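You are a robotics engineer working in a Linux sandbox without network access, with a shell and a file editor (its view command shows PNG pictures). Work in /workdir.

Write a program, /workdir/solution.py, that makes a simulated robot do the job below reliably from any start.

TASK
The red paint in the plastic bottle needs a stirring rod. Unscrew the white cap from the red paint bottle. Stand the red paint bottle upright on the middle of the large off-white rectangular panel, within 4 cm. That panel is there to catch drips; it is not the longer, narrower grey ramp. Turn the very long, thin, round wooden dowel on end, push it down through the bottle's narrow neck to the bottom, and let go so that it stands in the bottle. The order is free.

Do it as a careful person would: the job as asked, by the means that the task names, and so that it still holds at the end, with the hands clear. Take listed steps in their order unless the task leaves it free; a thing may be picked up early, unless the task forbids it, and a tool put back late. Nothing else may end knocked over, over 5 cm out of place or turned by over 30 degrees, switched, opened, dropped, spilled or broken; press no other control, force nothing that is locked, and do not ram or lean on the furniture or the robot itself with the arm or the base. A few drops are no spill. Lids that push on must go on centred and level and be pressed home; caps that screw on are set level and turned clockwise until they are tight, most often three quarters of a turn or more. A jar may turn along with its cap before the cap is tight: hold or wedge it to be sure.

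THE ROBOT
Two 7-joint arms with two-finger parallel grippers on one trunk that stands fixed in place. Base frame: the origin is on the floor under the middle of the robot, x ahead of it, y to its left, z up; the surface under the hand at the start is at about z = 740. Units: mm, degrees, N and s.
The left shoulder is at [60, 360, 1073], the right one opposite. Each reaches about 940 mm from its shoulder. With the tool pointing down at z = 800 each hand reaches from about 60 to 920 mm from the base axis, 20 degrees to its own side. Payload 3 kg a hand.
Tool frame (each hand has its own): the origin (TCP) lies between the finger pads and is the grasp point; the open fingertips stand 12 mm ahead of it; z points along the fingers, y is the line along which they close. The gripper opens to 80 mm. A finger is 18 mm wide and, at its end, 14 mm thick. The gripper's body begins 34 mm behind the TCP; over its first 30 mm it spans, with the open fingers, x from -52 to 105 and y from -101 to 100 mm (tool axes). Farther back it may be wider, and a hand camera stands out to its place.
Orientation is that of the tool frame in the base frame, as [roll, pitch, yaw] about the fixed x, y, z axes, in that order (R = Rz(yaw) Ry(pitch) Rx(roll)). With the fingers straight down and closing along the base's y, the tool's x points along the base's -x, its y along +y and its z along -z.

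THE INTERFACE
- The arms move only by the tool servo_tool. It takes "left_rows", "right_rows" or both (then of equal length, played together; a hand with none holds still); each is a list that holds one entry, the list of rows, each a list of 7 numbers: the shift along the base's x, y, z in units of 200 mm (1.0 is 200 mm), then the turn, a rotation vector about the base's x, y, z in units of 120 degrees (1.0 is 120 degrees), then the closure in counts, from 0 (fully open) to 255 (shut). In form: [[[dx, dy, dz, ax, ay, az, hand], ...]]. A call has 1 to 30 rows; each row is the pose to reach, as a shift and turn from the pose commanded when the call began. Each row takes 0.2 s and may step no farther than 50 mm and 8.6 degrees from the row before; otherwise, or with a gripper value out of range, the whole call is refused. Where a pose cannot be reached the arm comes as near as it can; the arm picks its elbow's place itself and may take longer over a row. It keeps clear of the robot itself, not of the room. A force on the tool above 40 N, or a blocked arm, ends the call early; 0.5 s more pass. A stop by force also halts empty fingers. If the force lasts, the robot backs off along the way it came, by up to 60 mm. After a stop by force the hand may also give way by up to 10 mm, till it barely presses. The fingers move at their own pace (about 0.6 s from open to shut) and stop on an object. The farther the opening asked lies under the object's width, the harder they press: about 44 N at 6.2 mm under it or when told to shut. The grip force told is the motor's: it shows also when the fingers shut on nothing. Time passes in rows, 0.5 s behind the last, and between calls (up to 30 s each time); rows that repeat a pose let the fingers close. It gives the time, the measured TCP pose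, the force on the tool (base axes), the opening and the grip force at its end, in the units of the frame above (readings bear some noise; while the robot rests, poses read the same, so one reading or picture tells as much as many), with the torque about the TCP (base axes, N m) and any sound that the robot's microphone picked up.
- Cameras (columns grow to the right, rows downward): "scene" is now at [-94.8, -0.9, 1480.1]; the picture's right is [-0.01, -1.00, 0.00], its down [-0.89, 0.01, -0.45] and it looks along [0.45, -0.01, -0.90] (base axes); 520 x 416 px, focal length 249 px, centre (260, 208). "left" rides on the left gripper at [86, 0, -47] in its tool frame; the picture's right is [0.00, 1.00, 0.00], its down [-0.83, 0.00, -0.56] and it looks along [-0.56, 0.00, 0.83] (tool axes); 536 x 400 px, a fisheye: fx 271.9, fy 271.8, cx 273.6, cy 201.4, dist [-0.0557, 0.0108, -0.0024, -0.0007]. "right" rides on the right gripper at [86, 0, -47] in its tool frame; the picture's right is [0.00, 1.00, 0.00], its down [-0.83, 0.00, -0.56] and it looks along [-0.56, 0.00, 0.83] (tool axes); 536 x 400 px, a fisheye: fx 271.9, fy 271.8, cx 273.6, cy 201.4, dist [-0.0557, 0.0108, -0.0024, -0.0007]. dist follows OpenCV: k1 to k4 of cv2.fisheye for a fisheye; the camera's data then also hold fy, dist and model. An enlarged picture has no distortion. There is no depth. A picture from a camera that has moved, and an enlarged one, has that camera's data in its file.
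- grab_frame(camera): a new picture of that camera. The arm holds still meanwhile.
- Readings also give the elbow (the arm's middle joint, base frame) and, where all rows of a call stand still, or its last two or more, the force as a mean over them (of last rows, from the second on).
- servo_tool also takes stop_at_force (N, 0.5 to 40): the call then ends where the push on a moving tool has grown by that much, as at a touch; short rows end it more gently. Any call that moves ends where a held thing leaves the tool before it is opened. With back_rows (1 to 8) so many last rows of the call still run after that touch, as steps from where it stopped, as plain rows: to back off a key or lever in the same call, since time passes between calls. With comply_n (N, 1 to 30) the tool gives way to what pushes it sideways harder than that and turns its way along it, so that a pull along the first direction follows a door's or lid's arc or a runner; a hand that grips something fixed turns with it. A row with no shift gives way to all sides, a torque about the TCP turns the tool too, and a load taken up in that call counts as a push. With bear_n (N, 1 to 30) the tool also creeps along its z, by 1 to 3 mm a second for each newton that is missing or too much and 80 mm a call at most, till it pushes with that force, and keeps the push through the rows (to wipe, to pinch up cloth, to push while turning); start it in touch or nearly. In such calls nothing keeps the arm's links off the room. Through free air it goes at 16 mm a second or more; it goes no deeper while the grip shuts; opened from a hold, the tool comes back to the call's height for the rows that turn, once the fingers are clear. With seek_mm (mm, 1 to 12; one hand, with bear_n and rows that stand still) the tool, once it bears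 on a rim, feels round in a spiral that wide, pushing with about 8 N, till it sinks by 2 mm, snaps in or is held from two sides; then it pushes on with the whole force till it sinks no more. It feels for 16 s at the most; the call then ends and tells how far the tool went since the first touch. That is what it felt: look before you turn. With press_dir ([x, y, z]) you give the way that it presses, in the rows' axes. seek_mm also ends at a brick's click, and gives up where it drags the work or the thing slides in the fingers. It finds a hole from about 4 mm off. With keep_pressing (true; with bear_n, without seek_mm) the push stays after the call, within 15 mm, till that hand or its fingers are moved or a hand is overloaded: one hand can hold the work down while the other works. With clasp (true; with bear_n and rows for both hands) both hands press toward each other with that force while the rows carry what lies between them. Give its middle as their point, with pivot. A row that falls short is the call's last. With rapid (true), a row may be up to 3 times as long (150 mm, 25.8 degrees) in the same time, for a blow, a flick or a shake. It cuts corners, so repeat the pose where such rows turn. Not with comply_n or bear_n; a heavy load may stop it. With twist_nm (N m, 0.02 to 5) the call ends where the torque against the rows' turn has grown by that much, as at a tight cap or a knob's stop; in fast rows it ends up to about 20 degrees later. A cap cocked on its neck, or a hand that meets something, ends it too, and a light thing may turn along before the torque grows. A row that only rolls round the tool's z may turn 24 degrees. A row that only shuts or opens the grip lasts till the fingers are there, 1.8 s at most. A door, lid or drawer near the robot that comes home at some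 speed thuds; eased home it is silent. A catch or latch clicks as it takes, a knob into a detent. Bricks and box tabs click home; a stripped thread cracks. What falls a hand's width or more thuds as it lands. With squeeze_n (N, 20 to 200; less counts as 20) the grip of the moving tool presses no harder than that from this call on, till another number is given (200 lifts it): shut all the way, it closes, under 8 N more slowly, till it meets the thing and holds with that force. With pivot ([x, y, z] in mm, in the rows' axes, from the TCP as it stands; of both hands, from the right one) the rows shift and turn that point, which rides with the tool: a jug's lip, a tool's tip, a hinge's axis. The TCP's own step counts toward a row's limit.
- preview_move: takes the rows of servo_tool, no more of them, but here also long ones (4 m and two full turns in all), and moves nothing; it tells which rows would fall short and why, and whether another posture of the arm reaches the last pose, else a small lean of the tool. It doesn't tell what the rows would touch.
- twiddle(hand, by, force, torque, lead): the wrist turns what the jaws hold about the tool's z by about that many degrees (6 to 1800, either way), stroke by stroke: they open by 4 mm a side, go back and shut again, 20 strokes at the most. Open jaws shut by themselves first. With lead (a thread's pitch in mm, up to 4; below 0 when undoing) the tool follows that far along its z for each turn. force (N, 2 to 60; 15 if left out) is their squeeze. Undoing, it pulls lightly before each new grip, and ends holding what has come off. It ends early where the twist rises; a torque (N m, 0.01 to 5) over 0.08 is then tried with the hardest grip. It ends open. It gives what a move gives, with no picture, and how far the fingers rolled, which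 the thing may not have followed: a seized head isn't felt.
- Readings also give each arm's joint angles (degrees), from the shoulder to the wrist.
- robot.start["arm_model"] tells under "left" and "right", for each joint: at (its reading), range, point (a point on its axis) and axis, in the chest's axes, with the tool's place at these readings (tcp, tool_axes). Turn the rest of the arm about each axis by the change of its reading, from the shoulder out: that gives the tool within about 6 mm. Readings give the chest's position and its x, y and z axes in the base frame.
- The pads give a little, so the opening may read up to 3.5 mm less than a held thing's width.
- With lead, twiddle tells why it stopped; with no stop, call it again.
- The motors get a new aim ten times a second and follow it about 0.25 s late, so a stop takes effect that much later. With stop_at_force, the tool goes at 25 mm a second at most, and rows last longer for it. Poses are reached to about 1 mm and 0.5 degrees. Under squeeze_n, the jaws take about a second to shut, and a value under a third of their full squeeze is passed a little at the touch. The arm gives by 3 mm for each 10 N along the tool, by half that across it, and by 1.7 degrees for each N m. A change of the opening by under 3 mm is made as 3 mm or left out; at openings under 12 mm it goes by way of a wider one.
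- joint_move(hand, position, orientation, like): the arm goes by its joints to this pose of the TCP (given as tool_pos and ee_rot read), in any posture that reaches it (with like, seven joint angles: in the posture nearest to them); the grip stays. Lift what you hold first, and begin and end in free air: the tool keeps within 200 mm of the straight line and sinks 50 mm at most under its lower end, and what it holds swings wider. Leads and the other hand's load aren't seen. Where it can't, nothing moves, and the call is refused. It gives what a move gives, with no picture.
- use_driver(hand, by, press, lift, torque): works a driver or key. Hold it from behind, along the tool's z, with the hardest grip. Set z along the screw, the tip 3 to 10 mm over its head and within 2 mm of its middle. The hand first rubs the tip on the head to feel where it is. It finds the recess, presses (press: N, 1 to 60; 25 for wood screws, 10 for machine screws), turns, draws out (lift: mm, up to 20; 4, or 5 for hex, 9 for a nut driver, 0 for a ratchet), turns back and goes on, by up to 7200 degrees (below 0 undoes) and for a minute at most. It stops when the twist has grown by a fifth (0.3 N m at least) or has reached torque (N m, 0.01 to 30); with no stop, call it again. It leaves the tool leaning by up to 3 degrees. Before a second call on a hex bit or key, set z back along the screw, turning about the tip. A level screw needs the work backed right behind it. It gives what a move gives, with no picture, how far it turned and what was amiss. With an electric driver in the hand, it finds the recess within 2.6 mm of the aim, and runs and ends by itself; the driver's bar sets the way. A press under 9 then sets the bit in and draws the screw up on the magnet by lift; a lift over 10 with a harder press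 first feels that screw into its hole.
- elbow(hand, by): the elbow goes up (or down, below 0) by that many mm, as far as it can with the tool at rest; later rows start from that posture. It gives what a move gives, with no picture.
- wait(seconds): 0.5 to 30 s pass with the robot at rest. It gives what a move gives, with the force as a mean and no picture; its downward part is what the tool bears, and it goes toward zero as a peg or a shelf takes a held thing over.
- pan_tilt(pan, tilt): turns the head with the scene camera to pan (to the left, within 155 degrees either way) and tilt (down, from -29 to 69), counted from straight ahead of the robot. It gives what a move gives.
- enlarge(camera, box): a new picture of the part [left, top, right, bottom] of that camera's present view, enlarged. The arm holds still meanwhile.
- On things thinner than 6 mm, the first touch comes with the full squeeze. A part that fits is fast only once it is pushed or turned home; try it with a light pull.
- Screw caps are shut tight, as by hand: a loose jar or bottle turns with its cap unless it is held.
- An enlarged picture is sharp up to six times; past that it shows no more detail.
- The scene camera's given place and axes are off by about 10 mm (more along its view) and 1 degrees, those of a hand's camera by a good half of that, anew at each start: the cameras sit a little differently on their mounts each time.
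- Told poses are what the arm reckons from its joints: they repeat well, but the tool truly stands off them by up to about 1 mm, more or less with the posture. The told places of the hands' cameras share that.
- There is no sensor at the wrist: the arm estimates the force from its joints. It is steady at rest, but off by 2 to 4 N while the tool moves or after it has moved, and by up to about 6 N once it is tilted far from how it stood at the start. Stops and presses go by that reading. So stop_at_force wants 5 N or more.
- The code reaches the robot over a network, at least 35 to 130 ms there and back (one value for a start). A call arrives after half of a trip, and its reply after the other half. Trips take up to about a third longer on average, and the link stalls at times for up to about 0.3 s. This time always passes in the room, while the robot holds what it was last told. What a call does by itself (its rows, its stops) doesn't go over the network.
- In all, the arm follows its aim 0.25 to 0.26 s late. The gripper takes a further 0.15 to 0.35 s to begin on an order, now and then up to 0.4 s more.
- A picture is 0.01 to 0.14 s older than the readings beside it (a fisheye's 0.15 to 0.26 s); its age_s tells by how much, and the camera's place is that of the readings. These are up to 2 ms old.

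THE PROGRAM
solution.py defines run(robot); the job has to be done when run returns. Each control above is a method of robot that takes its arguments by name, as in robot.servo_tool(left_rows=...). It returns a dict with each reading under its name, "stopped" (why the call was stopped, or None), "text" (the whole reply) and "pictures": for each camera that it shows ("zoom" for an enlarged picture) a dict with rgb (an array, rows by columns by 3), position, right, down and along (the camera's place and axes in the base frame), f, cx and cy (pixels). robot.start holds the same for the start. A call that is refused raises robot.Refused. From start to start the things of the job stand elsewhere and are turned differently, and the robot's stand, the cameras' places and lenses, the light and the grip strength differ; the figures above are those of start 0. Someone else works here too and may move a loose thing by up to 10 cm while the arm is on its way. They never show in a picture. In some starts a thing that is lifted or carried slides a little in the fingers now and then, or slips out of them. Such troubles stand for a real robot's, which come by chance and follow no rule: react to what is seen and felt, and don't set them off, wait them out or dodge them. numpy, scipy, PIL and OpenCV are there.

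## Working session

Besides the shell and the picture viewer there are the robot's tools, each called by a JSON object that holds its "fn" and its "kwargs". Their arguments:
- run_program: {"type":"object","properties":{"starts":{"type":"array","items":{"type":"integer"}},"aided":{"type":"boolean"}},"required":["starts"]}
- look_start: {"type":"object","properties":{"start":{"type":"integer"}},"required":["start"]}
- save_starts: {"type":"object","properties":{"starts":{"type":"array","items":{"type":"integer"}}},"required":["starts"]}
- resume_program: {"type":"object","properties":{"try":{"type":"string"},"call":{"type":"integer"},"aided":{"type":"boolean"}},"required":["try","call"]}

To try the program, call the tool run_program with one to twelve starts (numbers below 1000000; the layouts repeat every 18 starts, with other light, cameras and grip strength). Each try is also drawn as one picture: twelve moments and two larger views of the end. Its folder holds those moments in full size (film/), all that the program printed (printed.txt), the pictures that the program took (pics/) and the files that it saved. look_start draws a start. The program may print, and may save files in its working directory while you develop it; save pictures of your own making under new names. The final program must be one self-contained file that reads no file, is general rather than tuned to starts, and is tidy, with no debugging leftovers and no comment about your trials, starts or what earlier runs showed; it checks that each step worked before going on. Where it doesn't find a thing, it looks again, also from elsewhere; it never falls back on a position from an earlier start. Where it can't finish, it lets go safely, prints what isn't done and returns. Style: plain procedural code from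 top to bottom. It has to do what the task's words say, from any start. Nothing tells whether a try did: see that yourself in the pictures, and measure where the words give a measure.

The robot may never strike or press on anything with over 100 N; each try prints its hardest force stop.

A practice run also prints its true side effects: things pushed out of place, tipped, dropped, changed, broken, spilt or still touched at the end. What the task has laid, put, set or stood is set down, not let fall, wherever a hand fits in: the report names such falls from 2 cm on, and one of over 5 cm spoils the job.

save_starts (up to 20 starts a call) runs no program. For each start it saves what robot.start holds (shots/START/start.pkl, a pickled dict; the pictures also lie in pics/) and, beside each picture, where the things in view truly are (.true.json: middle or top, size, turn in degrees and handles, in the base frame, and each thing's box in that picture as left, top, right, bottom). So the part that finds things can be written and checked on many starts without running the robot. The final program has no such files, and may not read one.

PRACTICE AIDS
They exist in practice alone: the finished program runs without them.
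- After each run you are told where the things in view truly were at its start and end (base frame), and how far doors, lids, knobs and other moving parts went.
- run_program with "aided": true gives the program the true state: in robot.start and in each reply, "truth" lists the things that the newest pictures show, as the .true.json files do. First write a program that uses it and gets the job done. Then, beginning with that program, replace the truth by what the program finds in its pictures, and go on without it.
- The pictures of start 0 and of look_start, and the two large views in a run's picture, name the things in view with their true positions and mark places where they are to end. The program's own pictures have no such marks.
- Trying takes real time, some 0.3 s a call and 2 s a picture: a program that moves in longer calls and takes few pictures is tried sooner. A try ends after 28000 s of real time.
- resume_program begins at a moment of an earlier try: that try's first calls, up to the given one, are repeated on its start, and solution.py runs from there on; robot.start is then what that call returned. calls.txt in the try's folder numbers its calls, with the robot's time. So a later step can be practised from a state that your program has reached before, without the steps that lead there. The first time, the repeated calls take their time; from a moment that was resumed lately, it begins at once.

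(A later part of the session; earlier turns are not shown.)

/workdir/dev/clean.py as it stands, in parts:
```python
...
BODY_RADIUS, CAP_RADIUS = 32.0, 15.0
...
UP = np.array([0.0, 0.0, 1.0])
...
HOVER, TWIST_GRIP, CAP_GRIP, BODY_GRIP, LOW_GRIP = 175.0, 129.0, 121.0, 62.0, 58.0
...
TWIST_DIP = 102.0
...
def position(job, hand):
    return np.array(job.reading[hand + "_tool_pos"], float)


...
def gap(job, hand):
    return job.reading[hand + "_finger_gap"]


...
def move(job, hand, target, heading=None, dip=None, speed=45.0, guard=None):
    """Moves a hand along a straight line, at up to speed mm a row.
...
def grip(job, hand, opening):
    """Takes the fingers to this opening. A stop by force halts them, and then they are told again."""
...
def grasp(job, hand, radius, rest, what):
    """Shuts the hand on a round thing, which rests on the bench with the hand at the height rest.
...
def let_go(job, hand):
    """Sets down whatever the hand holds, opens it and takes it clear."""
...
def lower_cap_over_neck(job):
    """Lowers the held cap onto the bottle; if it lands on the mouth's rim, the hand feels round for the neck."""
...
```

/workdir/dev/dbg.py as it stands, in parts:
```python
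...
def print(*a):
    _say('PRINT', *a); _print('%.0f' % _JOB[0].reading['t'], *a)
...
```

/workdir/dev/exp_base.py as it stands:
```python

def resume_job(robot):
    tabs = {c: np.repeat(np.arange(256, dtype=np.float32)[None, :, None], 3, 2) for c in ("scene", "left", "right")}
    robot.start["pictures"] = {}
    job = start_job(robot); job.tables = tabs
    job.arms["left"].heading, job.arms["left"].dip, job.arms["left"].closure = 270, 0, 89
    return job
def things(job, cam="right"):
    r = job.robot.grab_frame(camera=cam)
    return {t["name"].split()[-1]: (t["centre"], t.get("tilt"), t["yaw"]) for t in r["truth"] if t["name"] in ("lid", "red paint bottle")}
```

```bash
cd /workdir && grep -n grab runs/055_start806/calls.txt | sed -n 10,16p | tr '\n' ';'; cat dev/clean.py dev/exp_base.py > solution.py; cat >> solution.py <<'EOF'
def run(robot):
    job = resume_job(robot); arm = job.arms["right"]; arm.closure = 0; job.bottle = np.array([479.2, 39.1, 740.0])
    arm.heading = 235.0
    def tell(tag):
        t = things(job); print(tag, position(job, "right"), gap(job, "right"), job.reading["right_ft_force"], t["bottle"][1], t["lid"])
    tell("start")
    move(job, "right", job.bottle + HOVER * UP, 235, TWIST_DIP)
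    grip(job, "right", 60)
    place = job.bottle + TWIST_GRIP * UP
    for _ in range(8):
        move(job, "right", place, 235, speed=12); tell("down")
        grasp(job, "right", CAP_RADIUS, None, "cap"); tell("  grip")
        place = place + 0.8 * UP
        move(job, "right", place, 305); tell("  turned")
        before = position(job, "right")[2]
        move(job, "right", place + 5 * UP, speed=3); tell("  pulled")
        if position(job, "right")[2] - before > 3.4:
            move(job, "right", place + 38 * UP, speed=8); tell("off")
            return
        move(job, "right", place)
        grip(job, "right", 42)
EOF
```

```text
23:23 32.4 s grab_frame;25:25 34.8 s grab_frame;34:34 47.2 s grab_frame;38:38 57.1 s grab_frame;43:43 62.8 s grab_frame;78:78 126.1 s grab_frame;90:90 143.4 s grab_frame;
```

{"fn": "resume_program", "kwargs": {"try": "055_start806", "call": 43, "aided": true}}

```text
start 806: the program ran to its end; ended at 112 s after 43 calls; force stops 0; side effects: paint red is still touched; paint red/cap is still touched; picture: runs/061_start806/film.png
truly, at the start (base frame, mm): red paint bottle middle [540.0, 173.0, 806.0], turned 45.0 degrees; spare floor panel middle [508.0, 571.0, 744.0], turned 123.0 degrees; wooden dowel middle [450.0, -172.0, 742.0], turned -30.0 degrees; lid middle [540.0, 173.0, 862.0], turned 45.0 degrees; model skip middle [680.0, 55.0, 763.0], turned 0.0 degrees
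truly, at the end (base frame, mm): red paint bottle middle [480.0, 38.0, 807.0], turned 45.0 degrees; spare floor panel middle [508.0, 571.0, 744.0], turned 123.0 degrees; wooden dowel middle [450.0, -172.0, 742.0], turned -30.0 degrees; lid middle [480.0, 39.0, 904.0], turned -35.0 degrees; stray screw middle [632.0, -7.0, 742.0], turned -106.0 degrees; model skip middle [680.0, 55.0, 763.0], turned 0.0 degrees; model timber middle [735.0, -88.0, 747.0], turned -85.0 degrees; model timber middle [760.0, -25.0, 747.0], turned -104.0 degrees; spare wheel middle [670.0, -195.0, 751.0], turned -90.0 degrees; model timber middle [750.0, -110.0, 747.0], turned -86.0 degrees; cup of nuts middle [805.0, 65.0, 770.0], turned -90.0 degrees; yellow duster middle [773.0, 206.0, 740.0], its own corners [[673.0, 310.0, 741.0], [667.0, 112.0, 741.0], [866.0, 106.0, 742.0], [872.0, 303.0, 741.0]], 100% lying open; model pallet middle [775.0, -205.0, 745.0], turned -99.0 degrees; green battery middle [680.0, -300.0, 750.0], turned -86.0 degrees; paint brush middle [764.0, 341.0, 745.0], turned 5.0 degrees; blue model drum middle [895.0, -100.0, 771.0], turned -90.0 degrees
truly, parts that move: near cab door turns from 0 (shut) to 80 (open) degrees: 0 at the start, 0 to 0 on the way, 0 at the end
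start [480.   38.5 914.9] 79.9 [0.2, 0.2, 0.0] 0 ([480.0, 38.0, 863.0], 0, 45.0)
down [479.1  39.2 868.7] 60.1 [0.0, 0.3, 1.3] 0 ([480.0, 38.0, 863.0], 0, 45.0)
  grip [479.7  39.1 869.2] 29.2 [1.8, -0.6, 1.3] 0 ([479.0, 38.0, 863.0], 0, 45.0)
  turned [479.3  38.5 869.8] 29.2 [1.6, -0.2, -0.9] 0 ([480.0, 38.0, 863.0], 0, 115.0)
  pulled [478.9  38.7 871.4] 29.2 [3.2, -2.6, -10.5] 0 ([479.0, 38.0, 865.0], 0, 115.0)
down [478.9  38.8 869.9] 42.1 [-1.0, 0.8, -0.8] 0 ([480.0, 38.0, 863.0], 0, 115.0)
  grip [479.5  38.6 869.9] 29.2 [-0.5, -1.2, -1.1] 0 ([479.0, 38.0, 863.0], 0, 115.0)
  turned [479.7  38.8 870.5] 29.2 [1.0, -3.0, -0.4] 0 ([480.0, 39.0, 864.0], 0, -176.0)
  pulled [479.1  38.4 872.1] 29.2 [2.7, -2.3, -9.0] 0 ([479.0, 38.0, 866.0], 0, -176.0)
down [478.5  39.2 870.7] 42.1 [-0.2, -1.5, 0.1] 0 ([480.0, 38.0, 864.0], 0, -175.0)
  grip [480.   39.  870.9] 28.8 [1.4, -0.9, -0.6] 0 ([479.0, 38.0, 864.0], 0, -175.0)
  turned [479.3  39.1 871.3] 28.8 [-0.5, 0.1, 0.3] 0 ([480.0, 38.0, 865.0], 0, -106.0)
  pulled [478.6  38.4 873.6] 28.8 [1.7, 1.0, -10.3] 0 ([480.0, 37.0, 867.0], 0, -106.0)
down [478.9  39.6 871.1] 41.8 [-1.0, 0.0, -0.2] 0 ([480.0, 38.0, 865.0], 0, -106.0)
  grip [479.8  38.8 871.6] 29.2 [1.9, -1.1, -1.1] 0 ([479.0, 38.0, 865.0], 0, -106.0)
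  turned [479.3  38.7 872.1] 29.2 [0.5, 0.1, 0.0] 0 ([480.0, 38.0, 866.0], 0, -35.0)
  pulled [479.   39.1 876.5] 29.2 [0.3, 0.1, -0.7] 0 ([479.0, 38.0, 870.0], 0, -35.0)
off [479.3  39.3 910.4] 29.2 [0.3, 0.4, -0.5] 0 ([480.0, 39.0, 904.0], 0, -35.0)
```

```bash
cd /workdir && cat dev/clean.py dev/exp_base.py > solution.py; cat >> solution.py <<'EOF'
def run(robot):
    job = resume_job(robot); arm = job.arms["right"]; arm.closure = 198; job.bottle = np.array([479.2, 39.1, 740.0])
    def tell(tag):
        t = things(job); print(tag, position(job, "right"), gap(job, "right"), job.reading["right_ft_force"], job.reading["right_wrist_torque"], t["bottle"][1], t["lid"])
    lower_cap_over_neck(job); let_go(job, "right"); tell("let go")
    for rep in range(3):
        move(job, "right", job.bottle + HOVER * UP, 235, TWIST_DIP)
        grip(job, "right", 60)
        place = job.bottle + TWIST_GRIP * UP
        move(job, "right", place, 235, speed=12); tell("down")
        grasp(job, "right", CAP_RADIUS, None, "cap"); tell("  grip")
        place = place + 0.8 * UP
        for h in (255, 280, 305): move(job, "right", place, h); tell("  turned")
        move(job, "right", place + 5 * UP, speed=3); tell("  pulled")
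        move(job, "right", place + 38 * UP, speed=8); tell("off")
        lower_cap_over_neck(job); tell("on"); let_go(job, "right")
EOF
```

```text
(no output)
```

{"fn": "resume_program", "kwargs": {"try": "055_start806", "call": 86, "aided": true}}

```text
start 806: the program ran to its end; ended at 262 s after 89 calls; force stops 0; side effects: paint red is still touched; picture: runs/062_start806/film.png
truly, at the start (base frame, mm): red paint bottle middle [540.0, 173.0, 806.0], turned 45.0 degrees; spare floor panel middle [508.0, 571.0, 744.0], turned 123.0 degrees; wooden dowel middle [450.0, -172.0, 742.0], turned -30.0 degrees; lid middle [540.0, 173.0, 862.0], turned 45.0 degrees; model skip middle [680.0, 55.0, 763.0], turned 0.0 degrees
truly, at the end (base frame, mm): red paint bottle middle [479.0, 38.0, 807.0], turned 46.0 degrees; spare floor panel middle [508.0, 571.0, 744.0], turned 123.0 degrees; wooden dowel middle [450.0, -172.0, 742.0], turned -30.0 degrees; lid middle [479.0, 39.0, 866.0], turned 24.0 degrees; stray screw middle [632.0, -7.0, 742.0], turned -106.0 degrees; model skip middle [680.0, 55.0, 763.0], turned 0.0 degrees; stray screw middle [641.0, -131.0, 742.0], turned 20.0 degrees; model timber middle [735.0, -88.0, 747.0], turned -85.0 degrees; model timber middle [760.0, -25.0, 747.0], turned -104.0 degrees; spare wheel middle [670.0, -195.0, 751.0], turned -90.0 degrees; model timber middle [750.0, -110.0, 747.0], turned -86.0 degrees; yellow duster middle [773.0, 206.0, 740.0], its own corners [[673.0, 310.0, 741.0], [667.0, 112.0, 741.0], [866.0, 106.0, 742.0], [872.0, 303.0, 741.0]], 100% lying open; model pallet middle [775.0, -205.0, 745.0], turned -99.0 degrees; green battery middle [680.0, -300.0, 750.0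], turned -86.0 degrees; paint brush middle [764.0, 341.0, 745.0], turned 5.0 degrees; blue model drum middle [895.0, -100.0, 771.0], turned -90.0 degrees
wn [479.2  39.7 869.2] 59.8 [1.9, 0.2, 0.6] [-0.16, 0.23, 0.3] 0 ([480.0, 39.0, 866.0], 0, -35.0)
  grip [479.7  39.3 869.4] 29.2 [4.2, -0.9, -0.1] [-0.17, 0.17, 0.23] 0 ([480.0, 39.0, 866.0], 0, -35.0)
  turned [480.   38.7 869.7] 28.4 [1.5, -1.9, 0.1] [-0.39, -0.16, -0.68] 1 ([480.0, 41.0, 866.0], 1, -30.0)
  turned [480.5  38.4 870.1] 28.4 [4.1, -4.1, 0.6] [-0.17, -0.18, -0.43] 1 ([480.0, 42.0, 866.0], 1, -30.0)
  turned [479.7  39.6 869.7] 28.4 [2.0, 2.3, -0.4] [-0.16, 0.12, -0.41] 1 ([480.0, 39.0, 866.0], 1, -30.0)
  pulled [479.2  39.6 875.2] 28.4 [2.5, 1.0, -1.1] [-0.37, 0.19, 0.06] 1 ([479.0, 39.0, 871.0], 1, -29.0)
off [479.1  39.2 908.1] 28.4 [0.9, 1.0, -0.6] [-0.25, 0.19, 0.16] 1 ([479.0, 39.0, 904.0], 1, -30.0)
on [479.4  38.6 869.5] 28.4 [-0.1, 0.1, 0.3] [-0.07, 0.13, 0.13] 0 ([480.0, 38.0, 866.0], 0, -29.0)
down [479.4  38.8 869.1] 59.8 [-0.2, -1.1, 0.1] [-0.01, 0.21, 0.23] 0 ([480.0, 38.0, 866.0], 0, -30.0)
  grip [479.6  38.7 869.3] 29.2 [1.2, -1.8, 0.4] [-0.07, 0.2, 0.26] 0 ([479.0, 38.0, 866.0], 0, -29.0)
  turned [479.5  38.8 869.6] 28.4 [3.2, 0.6, 0.6] [-0.19, 0.02, -0.22] 0 ([479.0, 39.0, 866.0], 0, -28.0)
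  turned [479.6  38.8 869.9] 28.4 [1.7, -1.1, 1.8] [-0.06, 0.09, -0.42] 1 ([479.0, 39.0, 866.0], 1, -28.0)
  turned [479.   39.6 870.3] 28.4 [1.7, 1.2, 1.3] [-0.14, 0.08, -0.31] 1 ([479.0, 39.0, 866.0], 1, -28.0)
  pulled [479.   39.5 874.8] 28.4 [0.7, 0.2, -0.6] [-0.06, 0.03, -0.21] 1 ([479.0, 39.0, 870.0], 1, -28.0)
off [479.4  38.9 908.1] 28.4 [-0.7, 0.7, -0.9] [-0.28, -0.08, 0.01] 1 ([479.0, 39.0, 904.0], 1, -28.0)
on [479.3  39.3 870. ] 28.4 [-1.4, -1.5, 1.1] [0.05, -0.04, 0.07] 1 ([479.0, 39.0, 866.0], 1, -28.0)
down [478.5  39.7 869. ] 59.8 [-0.4, -1.2, 0.7] [0.0, -0.05, 0.06] 1 ([479.0, 39.0, 866.0], 1, -28.0)
  grip [479.   39.4 869.2] 29.2 [1.4, -1.5, 1.4] [-0.1, -0.1, 0.08] 1 ([479.0, 39.0, 866.0], 1, -28.0)
  turned [478.7  39.5 870.9] 28.4 [1.8, -1.5, -0.7] [-0.02, 0.08, 0.26] 1 ([479.0, 40.0, 867.0], 1, -26.0)
  turned [478.7  39.6 869.4] 28.4 [0.8, -1.2, 0.9] [0.04, 0.19, 0.2] 1 ([479.0, 40.0, 866.0], 1, -1.0)
  turned [479.1  39.6 870. ] 28.4 [0.5, -1.0, 0.2] [-0.13, 0.03, 0.08] 1 ([479.0, 40.0, 867.0], 1, 24.0)
  pulled [479.   39.5 875.3] 28.4 [-1.1, 0.4, -0.3] [-0.25, -0.15, -0.21] 1 ([479.0, 40.0, 872.0], 1, 24.0)
off [478.9  39.5 908.2] 28.4 [-1.1, 0.4, -1.5] [-0.17, -0.07, -0.23] 1 ([479.0, 40.0, 905.0], 1, 24.0)
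on [479.3  39.  869. ] 28.4 [-0.1, -1.2, 2.0] [-0.13, 0.02, 0.02] 1 ([479.0, 39.0, 866.0], 1, 24.0)
```

```bash
cd /workdir; ls; ls dev; cat dev/build.sh; cat dev/p3_job.py
```

```text
dev
pics
runs
shots
solution.py
start0
build.sh
clean.py
dbg.py
e1.py
e2.py
exp_base.py
exp_cap.py
exp_deep.py
exp_pinch.py
exp_touch.py
faults.py
faults_lean.py
final_v1.py
final_v2.py
final_v3.py
final_v4.py
final_v6.py
final_v7.py
final_v8.py
kin.py
lib0.py
margins.py
mont.py
moved.py
p0_head.py
p1_vision.py
p2_motion.py
p3_job.py
rank.py
replay.py
score.py
sheet.py
shots.pkl
show.py
slides.py
st1.py
sum.py
t1.py
t10.py
t11.py
t12.py
t13.py
t14.py
t15.pkl
t15.py
t16.py
t17.py
t2.py
t3.py
t4.py
t5.py
t6.py
t7.py
t8.py
t8b.py
t9.py
v1
#!/bin/bash
cd /workdir/dev; cat p0_head.py p1_vision.py p2_motion.py p3_job.py > clean.py
if [ "$1" = clean ]; then cp clean.py ../solution.py; elif [ "$1" = faults ]; then cat clean.py dbg.py faults.py > ../solution.py; else cat clean.py dbg.py > ../solution.py; fi
python3 -m pyflakes clean.py 2>/dev/null; python3 -c "import ast;ast.parse(open('/workdir/solution.py').read())"; wc -l clean.py


# ---------------------------------------------------------------- the bench

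def find_closed_bottle(pic):
    return find_bottle(pic, CLOSED_BOTTLE)


def off_panel(job, place):
    """How far this place lies outside the panel; below 0 on it."""
    middle, heading = job.panel
    return beyond_panel(*(place[:2] - middle), heading)


def floor_at(job, place):
    """The height that a thing stands on at this place."""
    return BENCH + PANEL_THICKNESS * (off_panel(job, place) < 0)


def survey(job):
    """Finds the three things and chooses the spot where the bottle is to be opened."""
    views, bottles = [], []
    for hand in ("left", "right"):
        go_high(job, hand, VIEWS[hand][0])
        pic = look(job, hand)
        base = find_closed_bottle(pic)
        bottles += [] if base is None else [(distance(base, pic["position"]), base)]
        views.append((pic, 0 if base is None else draw_bottle(pic, base, CLOSED_BOTTLE, margin=7)))
    (left, _), (right, _) = views
    job.panel = (find_whole_panel(left) or find_whole_panel(right)
                 or search(job, ("left", "right"), find_whole_panel, "panel")[0])
    job.dowel = job.dowel_home = find_dowel(right) or search(job, ("right", "left"), find_dowel, "dowel")[0]
    job.bottle = (min(bottles, key=lambda seen: seen[0])[1] if bottles
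                  else search(job, ("right", "left"), find_closed_bottle, "bottle")[0])
    job.maps = map_bench(views, job.dowel, [(job.panel[0], 120)])
    job.spot = choose_place(job.maps, SHARED, (480, 40), BOTTLE_ROOM)


# ---------------------------------------------------------------- moving the bottle

def measure_camera(job, hand, base):
    """Sees the bottle from three headings, which parts the camera's error from the bottle's place."""
    arm = job.arms[hand]
    blocks, places = [], []
    for heading in CAP_HEADINGS[hand]:
        move(job, hand, base + HOVER * UP, heading)
        seen, match = fit_bottle(look(job, hand), base, CLOSED_BOTTLE, height=True)
        expect(match > 0.55, "the bottle is no longer under the hand")
        blocks.append(np.c_[np.eye(3)[:, :2], orientation(job, hand).as_matrix()])
        places.append(seen - base[2] * UP)
    blocks, places = np.vstack(blocks), np.concatenate(places)
    solution = np.linalg.lstsq(blocks, places, rcond=None)[0]
    misfit = (blocks @ solution - places).reshape(3, 3)
    expect(abs(misfit[:, :2]).max() < 2 and abs(solution[2:]).max() < 35, "the bottle moved while it was measured")
    arm.camera_error = solution[2:]
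    return point(solution, base[2])


def see_bottle(job, hand, shape, within):
    """Updates the place of the standing bottle from close by; it has to be about where it was."""
    base, match = fit_bottle(look(job, hand), job.bottle, shape)
    moved = distance(base, job.bottle)
    if match > 0.5:
        job.bottle = base
    expect(match > 0.5 and moved < within, "the bottle is not where it was")


def hover_over_cap(job, hand):
    """Brings the open hand over the cap from above, and measures where the bottle stands."""
    arm = job.arms[hand]
    grip(job, hand, 80)
    heading = CAP_HEADINGS[hand][0 if arm.camera_error is None else -1]
    move(job, hand, point(arm.position, max(arm.position[2], 1000)))
    move(job, hand, point(job.bottle, 1000), heading, 90)
    base = find_closed_bottle(look(job, hand))
    if base is None:
        job.bottle = search(job, (hand,), find_closed_bottle, "bottle")[0]
        raise Setback("the bottle has been moved")
    job.bottle = point(base, floor_at(job, base))
    if arm.camera_error is None:
        job.bottle = measure_camera(job, hand, job.bottle)
    else:
        move(job, hand, job.bottle + HOVER * UP)
        see_bottle(job, hand, CLOSED_BOTTLE, 15)


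def set_down(job, hand):
    """Lowers the held bottle till it stands, and lets go of it."""
    floor = floor_at(job, job.bottle)
    above = touch_down(job, hand, job.arms[hand].rest - BENCH + floor)
    job.bottle = point(job.bottle, floor)
    expect(abs(above) < 5, "the bottle does not stand where it should")
    release(job, hand)


def carry(job, hand, shape, target):
    """Takes the held bottle slowly and low to above the target, watching it in the fingers after each stride.

    The strides are short where it could catch on the panel's edge. Where it has slid and there is level ground
    under it, it is set down and gripped anew."""
    arm = job.arms[hand]
    height, radius, what = (CAP_GRIP, CAP_RADIUS, "cap") if arm.dip > 45 else (BODY_GRIP, BODY_RADIUS, "bottle")
    edge_from, edge_to = -15, BODY_RADIUS + 12
    for _ in range(70):
        way, outside = target[:2] - job.bottle[:2], off_panel(job, job.bottle)
        if np.linalg.norm(way) < 4:
            return
        over_edge = edge_from < outside < edge_to and job.bottle[2] > BENCH + 3
        if arm.position[2] - job.bottle[2] > height + 7 and not over_edge:
            set_down(job, hand)
            see_bottle(job, hand, shape, 15)
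            move(job, hand, job.bottle + height * UP, speed=8)
            grasp(job, hand, radius, BENCH + height, what)
            continue
        stride = 60 if outside < edge_from else np.clip(outside - edge_to, 12, 60)
        way *= 0 if job.bottle[2] < CARRY_HEIGHT - 6 else min(1, stride / np.linalg.norm(way))
        hold = job.bottle - arm.position
        job.bottle = point(job.bottle[:2] + way, CARRY_HEIGHT)
        move(job, hand, job.bottle - hold, speed=7)
        base, match = fit_bottle(look(job, hand), job.bottle, shape, height=True)
        expect(match > 0.45 and holds(job, hand), "the bottle slipped out of the fingers")
        job.bottle, arm.rest = base, BENCH + arm.position[2] - base[2]
    raise Setback("the bottle keeps sliding in the fingers")


def bring_bottle(job):
    """Carries the bottle by its cap to the spot, with the right hand if that reaches it.

    Ends with the right hand open over the cap."""
    hand, other = ("right", "left") if distance(job.bottle, RIGHT_SHOULDER) < RIGHT_REACH else ("left", "right")
    go_high(job, other, PARKED[other])
    hover_over_cap(job, hand)
    if distance(job.bottle, job.spot) > 12:
        move(job, hand, job.bottle + HOVER * UP)
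        move(job, hand, job.bottle + CAP_GRIP * UP, speed=14)
        see_bottle(job, hand, CLOSED_BOTTLE, 4)
        grasp(job, hand, CAP_RADIUS, BENCH + CAP_GRIP, "cap")
        carry(job, hand, CLOSED_BOTTLE, job.spot)
        set_down(job, hand)
        grip(job, hand, 80)
        withdraw(job, hand)
    if hand == "left":
        go_high(job, hand, PARKED[hand])
        hover_over_cap(job, "right")
    else:
        see_bottle(job, hand, CLOSED_BOTTLE, 15)
    expect(distance(job.bottle, job.spot) < 20, "the bottle is not at the spot")


def take_by_body(job, eye, shape, height):
    """The left hand comes in level from the left and shuts on the bottle; eye is the hand that watches."""
    grip(job, "left", 80)
    move(job, "left", point(job.bottle + (0, 200, 0), 1080), 270, 55)
    move(job, "left", job.bottle + (0, 130, 160), 270, 0)
    move(job, "left", job.bottle + (0, 70, height + 12), speed=30)
    see_bottle(job, eye, shape, 12)
    move(job, "left", job.bottle + (0, 50, height + 10), speed=15)
    move(job, "left", job.bottle + (0, 0, height + 10), speed=12)
    move(job, "left", job.bottle + height * UP, speed=8)
    grasp(job, "left", BODY_RADIUS, BENCH + height, "bottle")
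    see_bottle(job, eye, shape, 5)


def hold_bottle(job):
    bring_bottle(job)
    take_by_body(job, "right", CLOSED_BOTTLE, LOW_GRIP)


# ---------------------------------------------------------------- the cap

def neck_shows(job):
    """Whether the left camera sees the bare neck. The bottle's known place then tells that camera's error."""
    arm = job.arms["left"]
    base, match = fit_bottle(look(job, "left"), job.bottle, OPEN_BOTTLE, height=True)
    shows = match > 0.72 and np.linalg.norm(base - job.bottle) < 29
    if shows:
        known = 0 if arm.camera_error is None else arm.camera_error
        arm.camera_error = known + orientation(job, "left").inv().apply(base - job.bottle)
    return shows


def unscrew_cap(job):
    """Turns the cap anticlockwise stroke by stroke, till it follows a light pull, and lifts it off."""
    move(job, "right", job.bottle + HOVER * UP, 235, TWIST_DIP)
    grip(job, "right", 60)
    place = job.bottle + TWIST_GRIP * UP
    for _ in range(14):
        move(job, "right", place, 235, speed=12)
        grasp(job, "right", CAP_RADIUS, None, "cap")
        place, job.cap_turned = place + 0.8 * UP, True
        move(job, "right", place, 305)
        before = position(job, "right")[2]
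        move(job, "right", place + 5 * UP, speed=3)
        if position(job, "right")[2] - before > 3.4:
            move(job, "right", place + 38 * UP, speed=8)
            expect(holds(job, "right"), "the cap slipped out of the fingers")
            return
        move(job, "right", place)
        grip(job, "right", 42)
    raise Setback("the cap does not come off")


def cap_stands(job):
    """Whether the cap reaches down to the bench on the side of the right camera."""
    pic = look(job, "right")
    across = point(job.cap, BENCH) + [[(aside, -6, 0) for aside in range(-30, 31)]]
    value = sample(pic, pic["smooth"], across).mean(2)
    return np.count_nonzero(value > 2 * np.percentile(value, 20)) > 14


def lower_cap_over_neck(job):
    """Lowers the held cap onto the bottle; if it lands on the mouth's rim, the hand feels round for the neck."""
    arm = job.arms["right"]
    arm.rest = job.bottle[2] + TWIST_GRIP + 3
    if touch_down(job, "right", arm.rest) > 8:
        job.reading = job.robot.servo_tool(right_rows=[[[0, 0, 0, 0, 0, 0, arm.closure]]],
                                           bear_n=6, seek_mm=5, press_dir=[0, 0, -1])
        arm.position, arm.orientation = position(job, "right"), orientation(job, "right")


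def put_cap_down(job):
    """Stands the cap on the bench. If it clings to a finger, it goes back over the neck, which strips it off."""
    arm = job.arms["right"]
    x, y = job.bottle[:2]
    job.cap = choose_place(job.maps, (x - 120, x + 120, y - 200, y - 104), (x - 20, y - 110), CAP_ROOM)
    over_neck, over_bench = (arm.position, arm.heading), (point(job.cap, arm.position[2]), 270)
    move(job, "right", *over_bench, speed=30)
    arm.rest = BENCH + TWIST_GRIP - CAP_RIM
    move(job, "right", point(job.cap, arm.rest + 22), speed=30)
    touch_down(job, "right", arm.rest)
    release(job, "right")
    move(job, "right", arm.position + 16 * UP, speed=8)
    if not cap_stands(job):
        move(job, "right", arm.position - 15 * UP, speed=4, guard=10)
        grasp(job, "right", CAP_RADIUS, arm.position[2], "cap")
        move(job, "right", *over_bench, speed=30)
        move(job, "right", *over_neck, speed=30)
        lower_cap_over_neck(job)
        raise Setback("the cap clings to a finger")
    withdraw(job, "right")


def remove_cap(job):
    if not (job.cap_turned and neck_shows(job)):
        unscrew_cap(job)
        put_cap_down(job)
        expect(neck_shows(job), "the cap is still on the bottle")


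# ---------------------------------------------------------------- the dowel

def choose_dowel_grip(job, pic, ends, offsets):
    """Place, heading and offset from the dowel's middle of a grip with room for the hand.

    The hand heads for one of the given ends, which becomes the top."""
    low_things = [(job.panel[0], 120)] + ([] if job.cap is None else [(job.cap, 45)])
    maps = map_bench([(pic, 0)], job.dowel, low_things)
    choices = []
    for end in ends:
        heading = 100 + (heading_of(end - np.mean(job.dowel, 0)) - 100) % 360
        if heading < 400:
            places = end - np.outer(DOWEL_LENGTH / 2 - offsets, toward(heading))
            spare = spare_room(maps, places, heading, PICK_ROOM)
            scores = np.minimum(spare, 10) - 0.2 * abs(offsets - 50) - 0.02 * heading
            best = scores.argmax()
            choices.append((scores[best], places[best], heading, offsets[best]))
    score, *choice = max(choices, key=lambda choice: choice[0])
    expect(score > -55, "there is no room for the hand at the dowel")
    return choice


def see_dowel(job, place, heading, within):
    """A close look at the dowel, which has to pass within so many mm of this place.

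    Returns the nearest place on it, its heading, and how far it shows from there toward that heading."""
    lines = wooden_lines(look(job, "right"), 60)
    for a, b in sorted(lines, key=lambda line: -distance(*line)):
        turn = (heading_of(a - b) - heading + 90) % 180 - 90
        along = toward(heading + turn)
        nearest = a + ((place - a) @ along) * along
        first, last = sorted(np.array([a - place, b - place]) @ along)
        if abs(turn) < 14 and distance(nearest, place) < within and first < 80 and last > -80:
            return nearest, heading + turn, last
    raise Setback("the dowel is not where it was")


def pinch_dowel(job, place, heading, offset):
    """Pinches the dowel with the fingertips just clear of the bench, and lifts it a little."""
    rest = BENCH + FINGERTIP
    grip(job, "right", 30)
    move(job, "right", point(place, 1020), heading)
    move(job, "right", point(place, 880))
    place, heading, reach = see_dowel(job, place, heading, 25)
    shift = reach + offset - DOWEL_LENGTH / 2
    expect(abs(shift) < 30, "the dowel is not where it was")
    place = place + shift * toward(heading)
    move(job, "right", point(place, rest + 14), heading, speed=25)
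    place, heading, _ = see_dowel(job, place, heading, 8)
    move(job, "right", point(place, rest + 9), heading, speed=10)
    expect(touch_down(job, "right", rest, lowest=1.0) < 3, "the fingers do not get down to the dowel")
    see_dowel(job, place, heading, 7)
    grasp(job, "right", DOWEL_RADIUS, rest, "dowel")
    move(job, "right", point(place, rest + 28), speed=8)
    go_on_with_dowel(job, point(place, 930), heading, 90)


def look_for_dowel(job):
    grip(job, "right", 80)
    job.dowel, pic = search(job, ("right",), find_dowel, "dowel", np.mean(job.dowel, 0) - (40, 0))
    return pic


def pick_dowel(job):
    """Takes the dowel a little off its middle. Returns the length below the grip.

    If it has come to lean on the bottle or the left hand, it is first taken by its lower end and laid back."""
    pic = look_for_dowel(job)
    x, y = (np.linspace(*job.dowel, 30) - job.bottle[:2]).T
    if np.any((abs(x) < 110) & (y > -BODY_RADIUS)):
        pinch_dowel(job, *choose_dowel_grip(job, pic, job.dowel[:1], np.array([115.0, 120.0])))
        job.dowel = right_end, left_end = job.dowel_home
        heading = heading_of(right_end - left_end)
        move(job, "right", point(right_end - 25 * toward(heading), 930), heading, speed=30)
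        job.arms["right"].way_back = [(point(job.arms["right"].position, BENCH + 50), heading, 90)]
        let_go(job, "right")
        pic = look_for_dowel(job)
    place, heading, offset = choose_dowel_grip(job, pic, job.dowel, np.arange(20.0, 105.0, 5.0))
    pinch_dowel(job, place, heading, offset)
    return DOWEL_LENGTH / 2 + offset


def go_on_with_dowel(job, target, heading, dip, speed=30):
    """Moves the hand with the dowel, and notes the way back."""
    arm = job.arms["right"]
    arm.way_back.append((arm.position, arm.heading, arm.dip))
    move(job, "right", target, heading, dip, speed=speed)
    expect(holds(job, "right"), "the dowel slipped out of the fingers")


def measure_tip(job, tip):
    """Hangs the dowel left and right of the neck, in the left camera's view; if it does not show, at other places.

    tip is where its lower end should be, from the hand; returns where it is."""
    eye, home = look(job, "left")["position"], job.arms["right"].position
    for sides in ([-31, 31], [-26, 37], [-37, 26]):
        headings, pics, hands = heading_of(job.bottle - eye) + np.array(sides), [], []
        for heading in headings:
            station = point(eye[:2] + 125 * toward(heading), job.bottle[2] + MOUTH - 18)
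            move(job, "right", station - tip, speed=25)
            pics.append(look(job, "left"))
            hands.append(position(job, "right"))
            move(job, "right", home, speed=25)
        sights = [find_hanging_dowel(*view) for view in zip(pics, pics[::-1], headings)]
        if all(sights) or not holds(job, "right"):
            break
    job.empty_neck = pics[-1]
    expect(all(sights), "the dowel's lower end is not to be seen")
    (a, b), ((heading_a, slope_a), (heading_b, slope_b)) = eye - np.array(hands), sights
    reach_a, reach_b = np.linalg.solve(np.c_[toward(heading_a), -toward(heading_b)], (b - a)[:2])
    return point(a[:2] + reach_a * toward(heading_a), min(a[2] + reach_a * slope_a, b[2] + reach_b * slope_b))


def insert_dowel(job):
    """Turns the dowel on end, pushes it down to the bottle's bottom and lets go."""
    arm = job.arms["right"]
    length = pick_dowel(job)
    pinch = np.array([0, FINGERTIP - DOWEL_RADIUS, 0])
    tip = pinch - length * UP
    mouth = job.bottle + MOUTH * UP
    beside = mouth + (0, -105, 20)
    go_on_with_dowel(job, point(beside, 980), 90, 75)
    go_on_with_dowel(job, beside - tip, 90, 0)

    tip = measure_tip(job, tip)
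    dip = np.degrees(np.arctan2(tip[1] - pinch[1], -tip[2]))
    expect(abs(dip) < 25 and abs(tip[0]) < 15 and tip[2] < -150, "the dowel has shifted in the fingers")
    tip = (attitude(90, dip) * attitude(90, 0).inv()).apply(tip)
    go_on_with_dowel(job, beside - tip, 90, dip)
    go_on_with_dowel(job, mouth + 20 * UP - tip, 90, dip, speed=20)
    arm.way_back.append((arm.position, 90, dip))
    above = touch_down(job, "right", job.bottle[2] + 3.5 - tip[2])
    expect(-12 < above < 50 and holds(job, "right"), "the dowel did not reach the bottle's bottom")
    release(job, "right")
    withdraw(job, "right")


def dowel_stands(job):
    """Whether the left camera sees the dowel rise out of the neck."""
    if job.empty_neck is None:
        return False
    pic = look(job, "left")
    eye = pic["position"]
    sight = find_hanging_dowel(pic, job.empty_neck, heading_of(job.bottle - eye))
    if sight is None:
        return False
    low = eye + distance(eye, job.bottle) * point(toward(sight[0]), sight[1])
    return distance(low, job.bottle) < 12 and abs(low[2] - job.bottle[2] - MOUTH) < 8


def stand_dowel(job):
    if not dowel_stands(job):
        insert_dowel(job)
        expect(dowel_stands(job), "the dowel does not stand in the bottle")


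# ---------------------------------------------------------------- the panel

def see_panel_from_head(job):
    """The panel under or near the carried bottle, whose known place tells the head camera's error."""
    pic = look_from_head(job, point(job.bottle, BENCH + 30), 210)
    seen = find_bottle(pic, OPEN_BOTTLE, job.bottle)
    if seen is None:
        return None
    pic["position"] = pic["position"] + job.bottle - seen
    hidden = draw_arm(job, "left", pic, draw_bottle(pic, job.bottle, OPEN_BOTTLE, margin=5))
    return find_panel(pic, hidden, 0.25)


def see_from_above(job):
    """Finds the panel and the open bottle anew, with the left hand high above them."""
    def find_both(pic):
        base = find_bottle(pic, OPEN_BOTTLE, point(job.bottle, floor_at(job, job.bottle)))
        if base is None:
            return None
        panel = find_panel(pic, draw_bottle(pic, base, OPEN_BOTTLE, margin=5), 0.5)
        return panel and (base, panel)

    above = (job.bottle[:2] + job.panel[0]) / 2 - (60, 0)
    (base, job.panel), _ = search(job, ("left",), find_both, "upright bottle with the panel", above)
    job.bottle = point(base, floor_at(job, base))


def place_bottle(job):
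    """Stands the bottle on the panel's middle, and checks that from above."""
    if job.arms["left"].rest is None:
        see_from_above(job)
        take_by_body(job, "left", OPEN_BOTTLE, BODY_GRIP)
    for _ in range(3):
        carry(job, "left", OPEN_BOTTLE, job.panel[0])
        seen = see_panel_from_head(job)
        if seen is None or not 20 < distance(seen[0], job.panel[0]) < 140:
            break
        job.panel = seen
    set_down(job, "left")
    withdraw(job, "left")
    see_from_above(job)
    expect(distance(job.bottle, job.panel[0]) < 25, "the bottle is not on the panel's middle")


# ---------------------------------------------------------------- the job

# What is to be done, how, which hands let go before another attempt, how many attempts there are,
# and whether the later steps need it.
STEPS = [("finding the things", survey, (), 2, True),
         ("taking hold of the bottle", hold_bottle, ("left", "right"), 6, True),
         ("taking off the cap", remove_cap, ("right",), 5, True),
         ("standing the dowel in the bottle", stand_dowel, ("right",), 6, False),
         ("standing the bottle on the panel", place_bottle, ("left",), 5, True)]


def free_hands(job, hands):
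    for hand in hands:
        for _ in range(3):
            try:
                let_go(job, hand)
                break
            except (Setback, job.robot.Refused):
                continue


def attempt(job, step, hands, attempts):
    """Does a step, starting it afresh after a setback. Tells whether it worked in the end."""
    for _ in range(attempts):
        try:
            step(job)
            return True
        except (Setback, job.robot.Refused) as setback:
            print(f"Setback: {setback}.")
            free_hands(job, hands)
    return False


def run(robot):
    job = start_job(robot)
    undone = [name for name, *_ in STEPS]
    for name, step, hands, attempts, needed in STEPS:
        if attempt(job, step, hands, attempts):
            undone.remove(name)
        elif needed:
            free_hands(job, ("right", "left"))
            break
    if undone:
        print(f"Not done: {', '.join(undone)}.")
    else:
        print("The open bottle stands on the panel with the dowel in it.")
```

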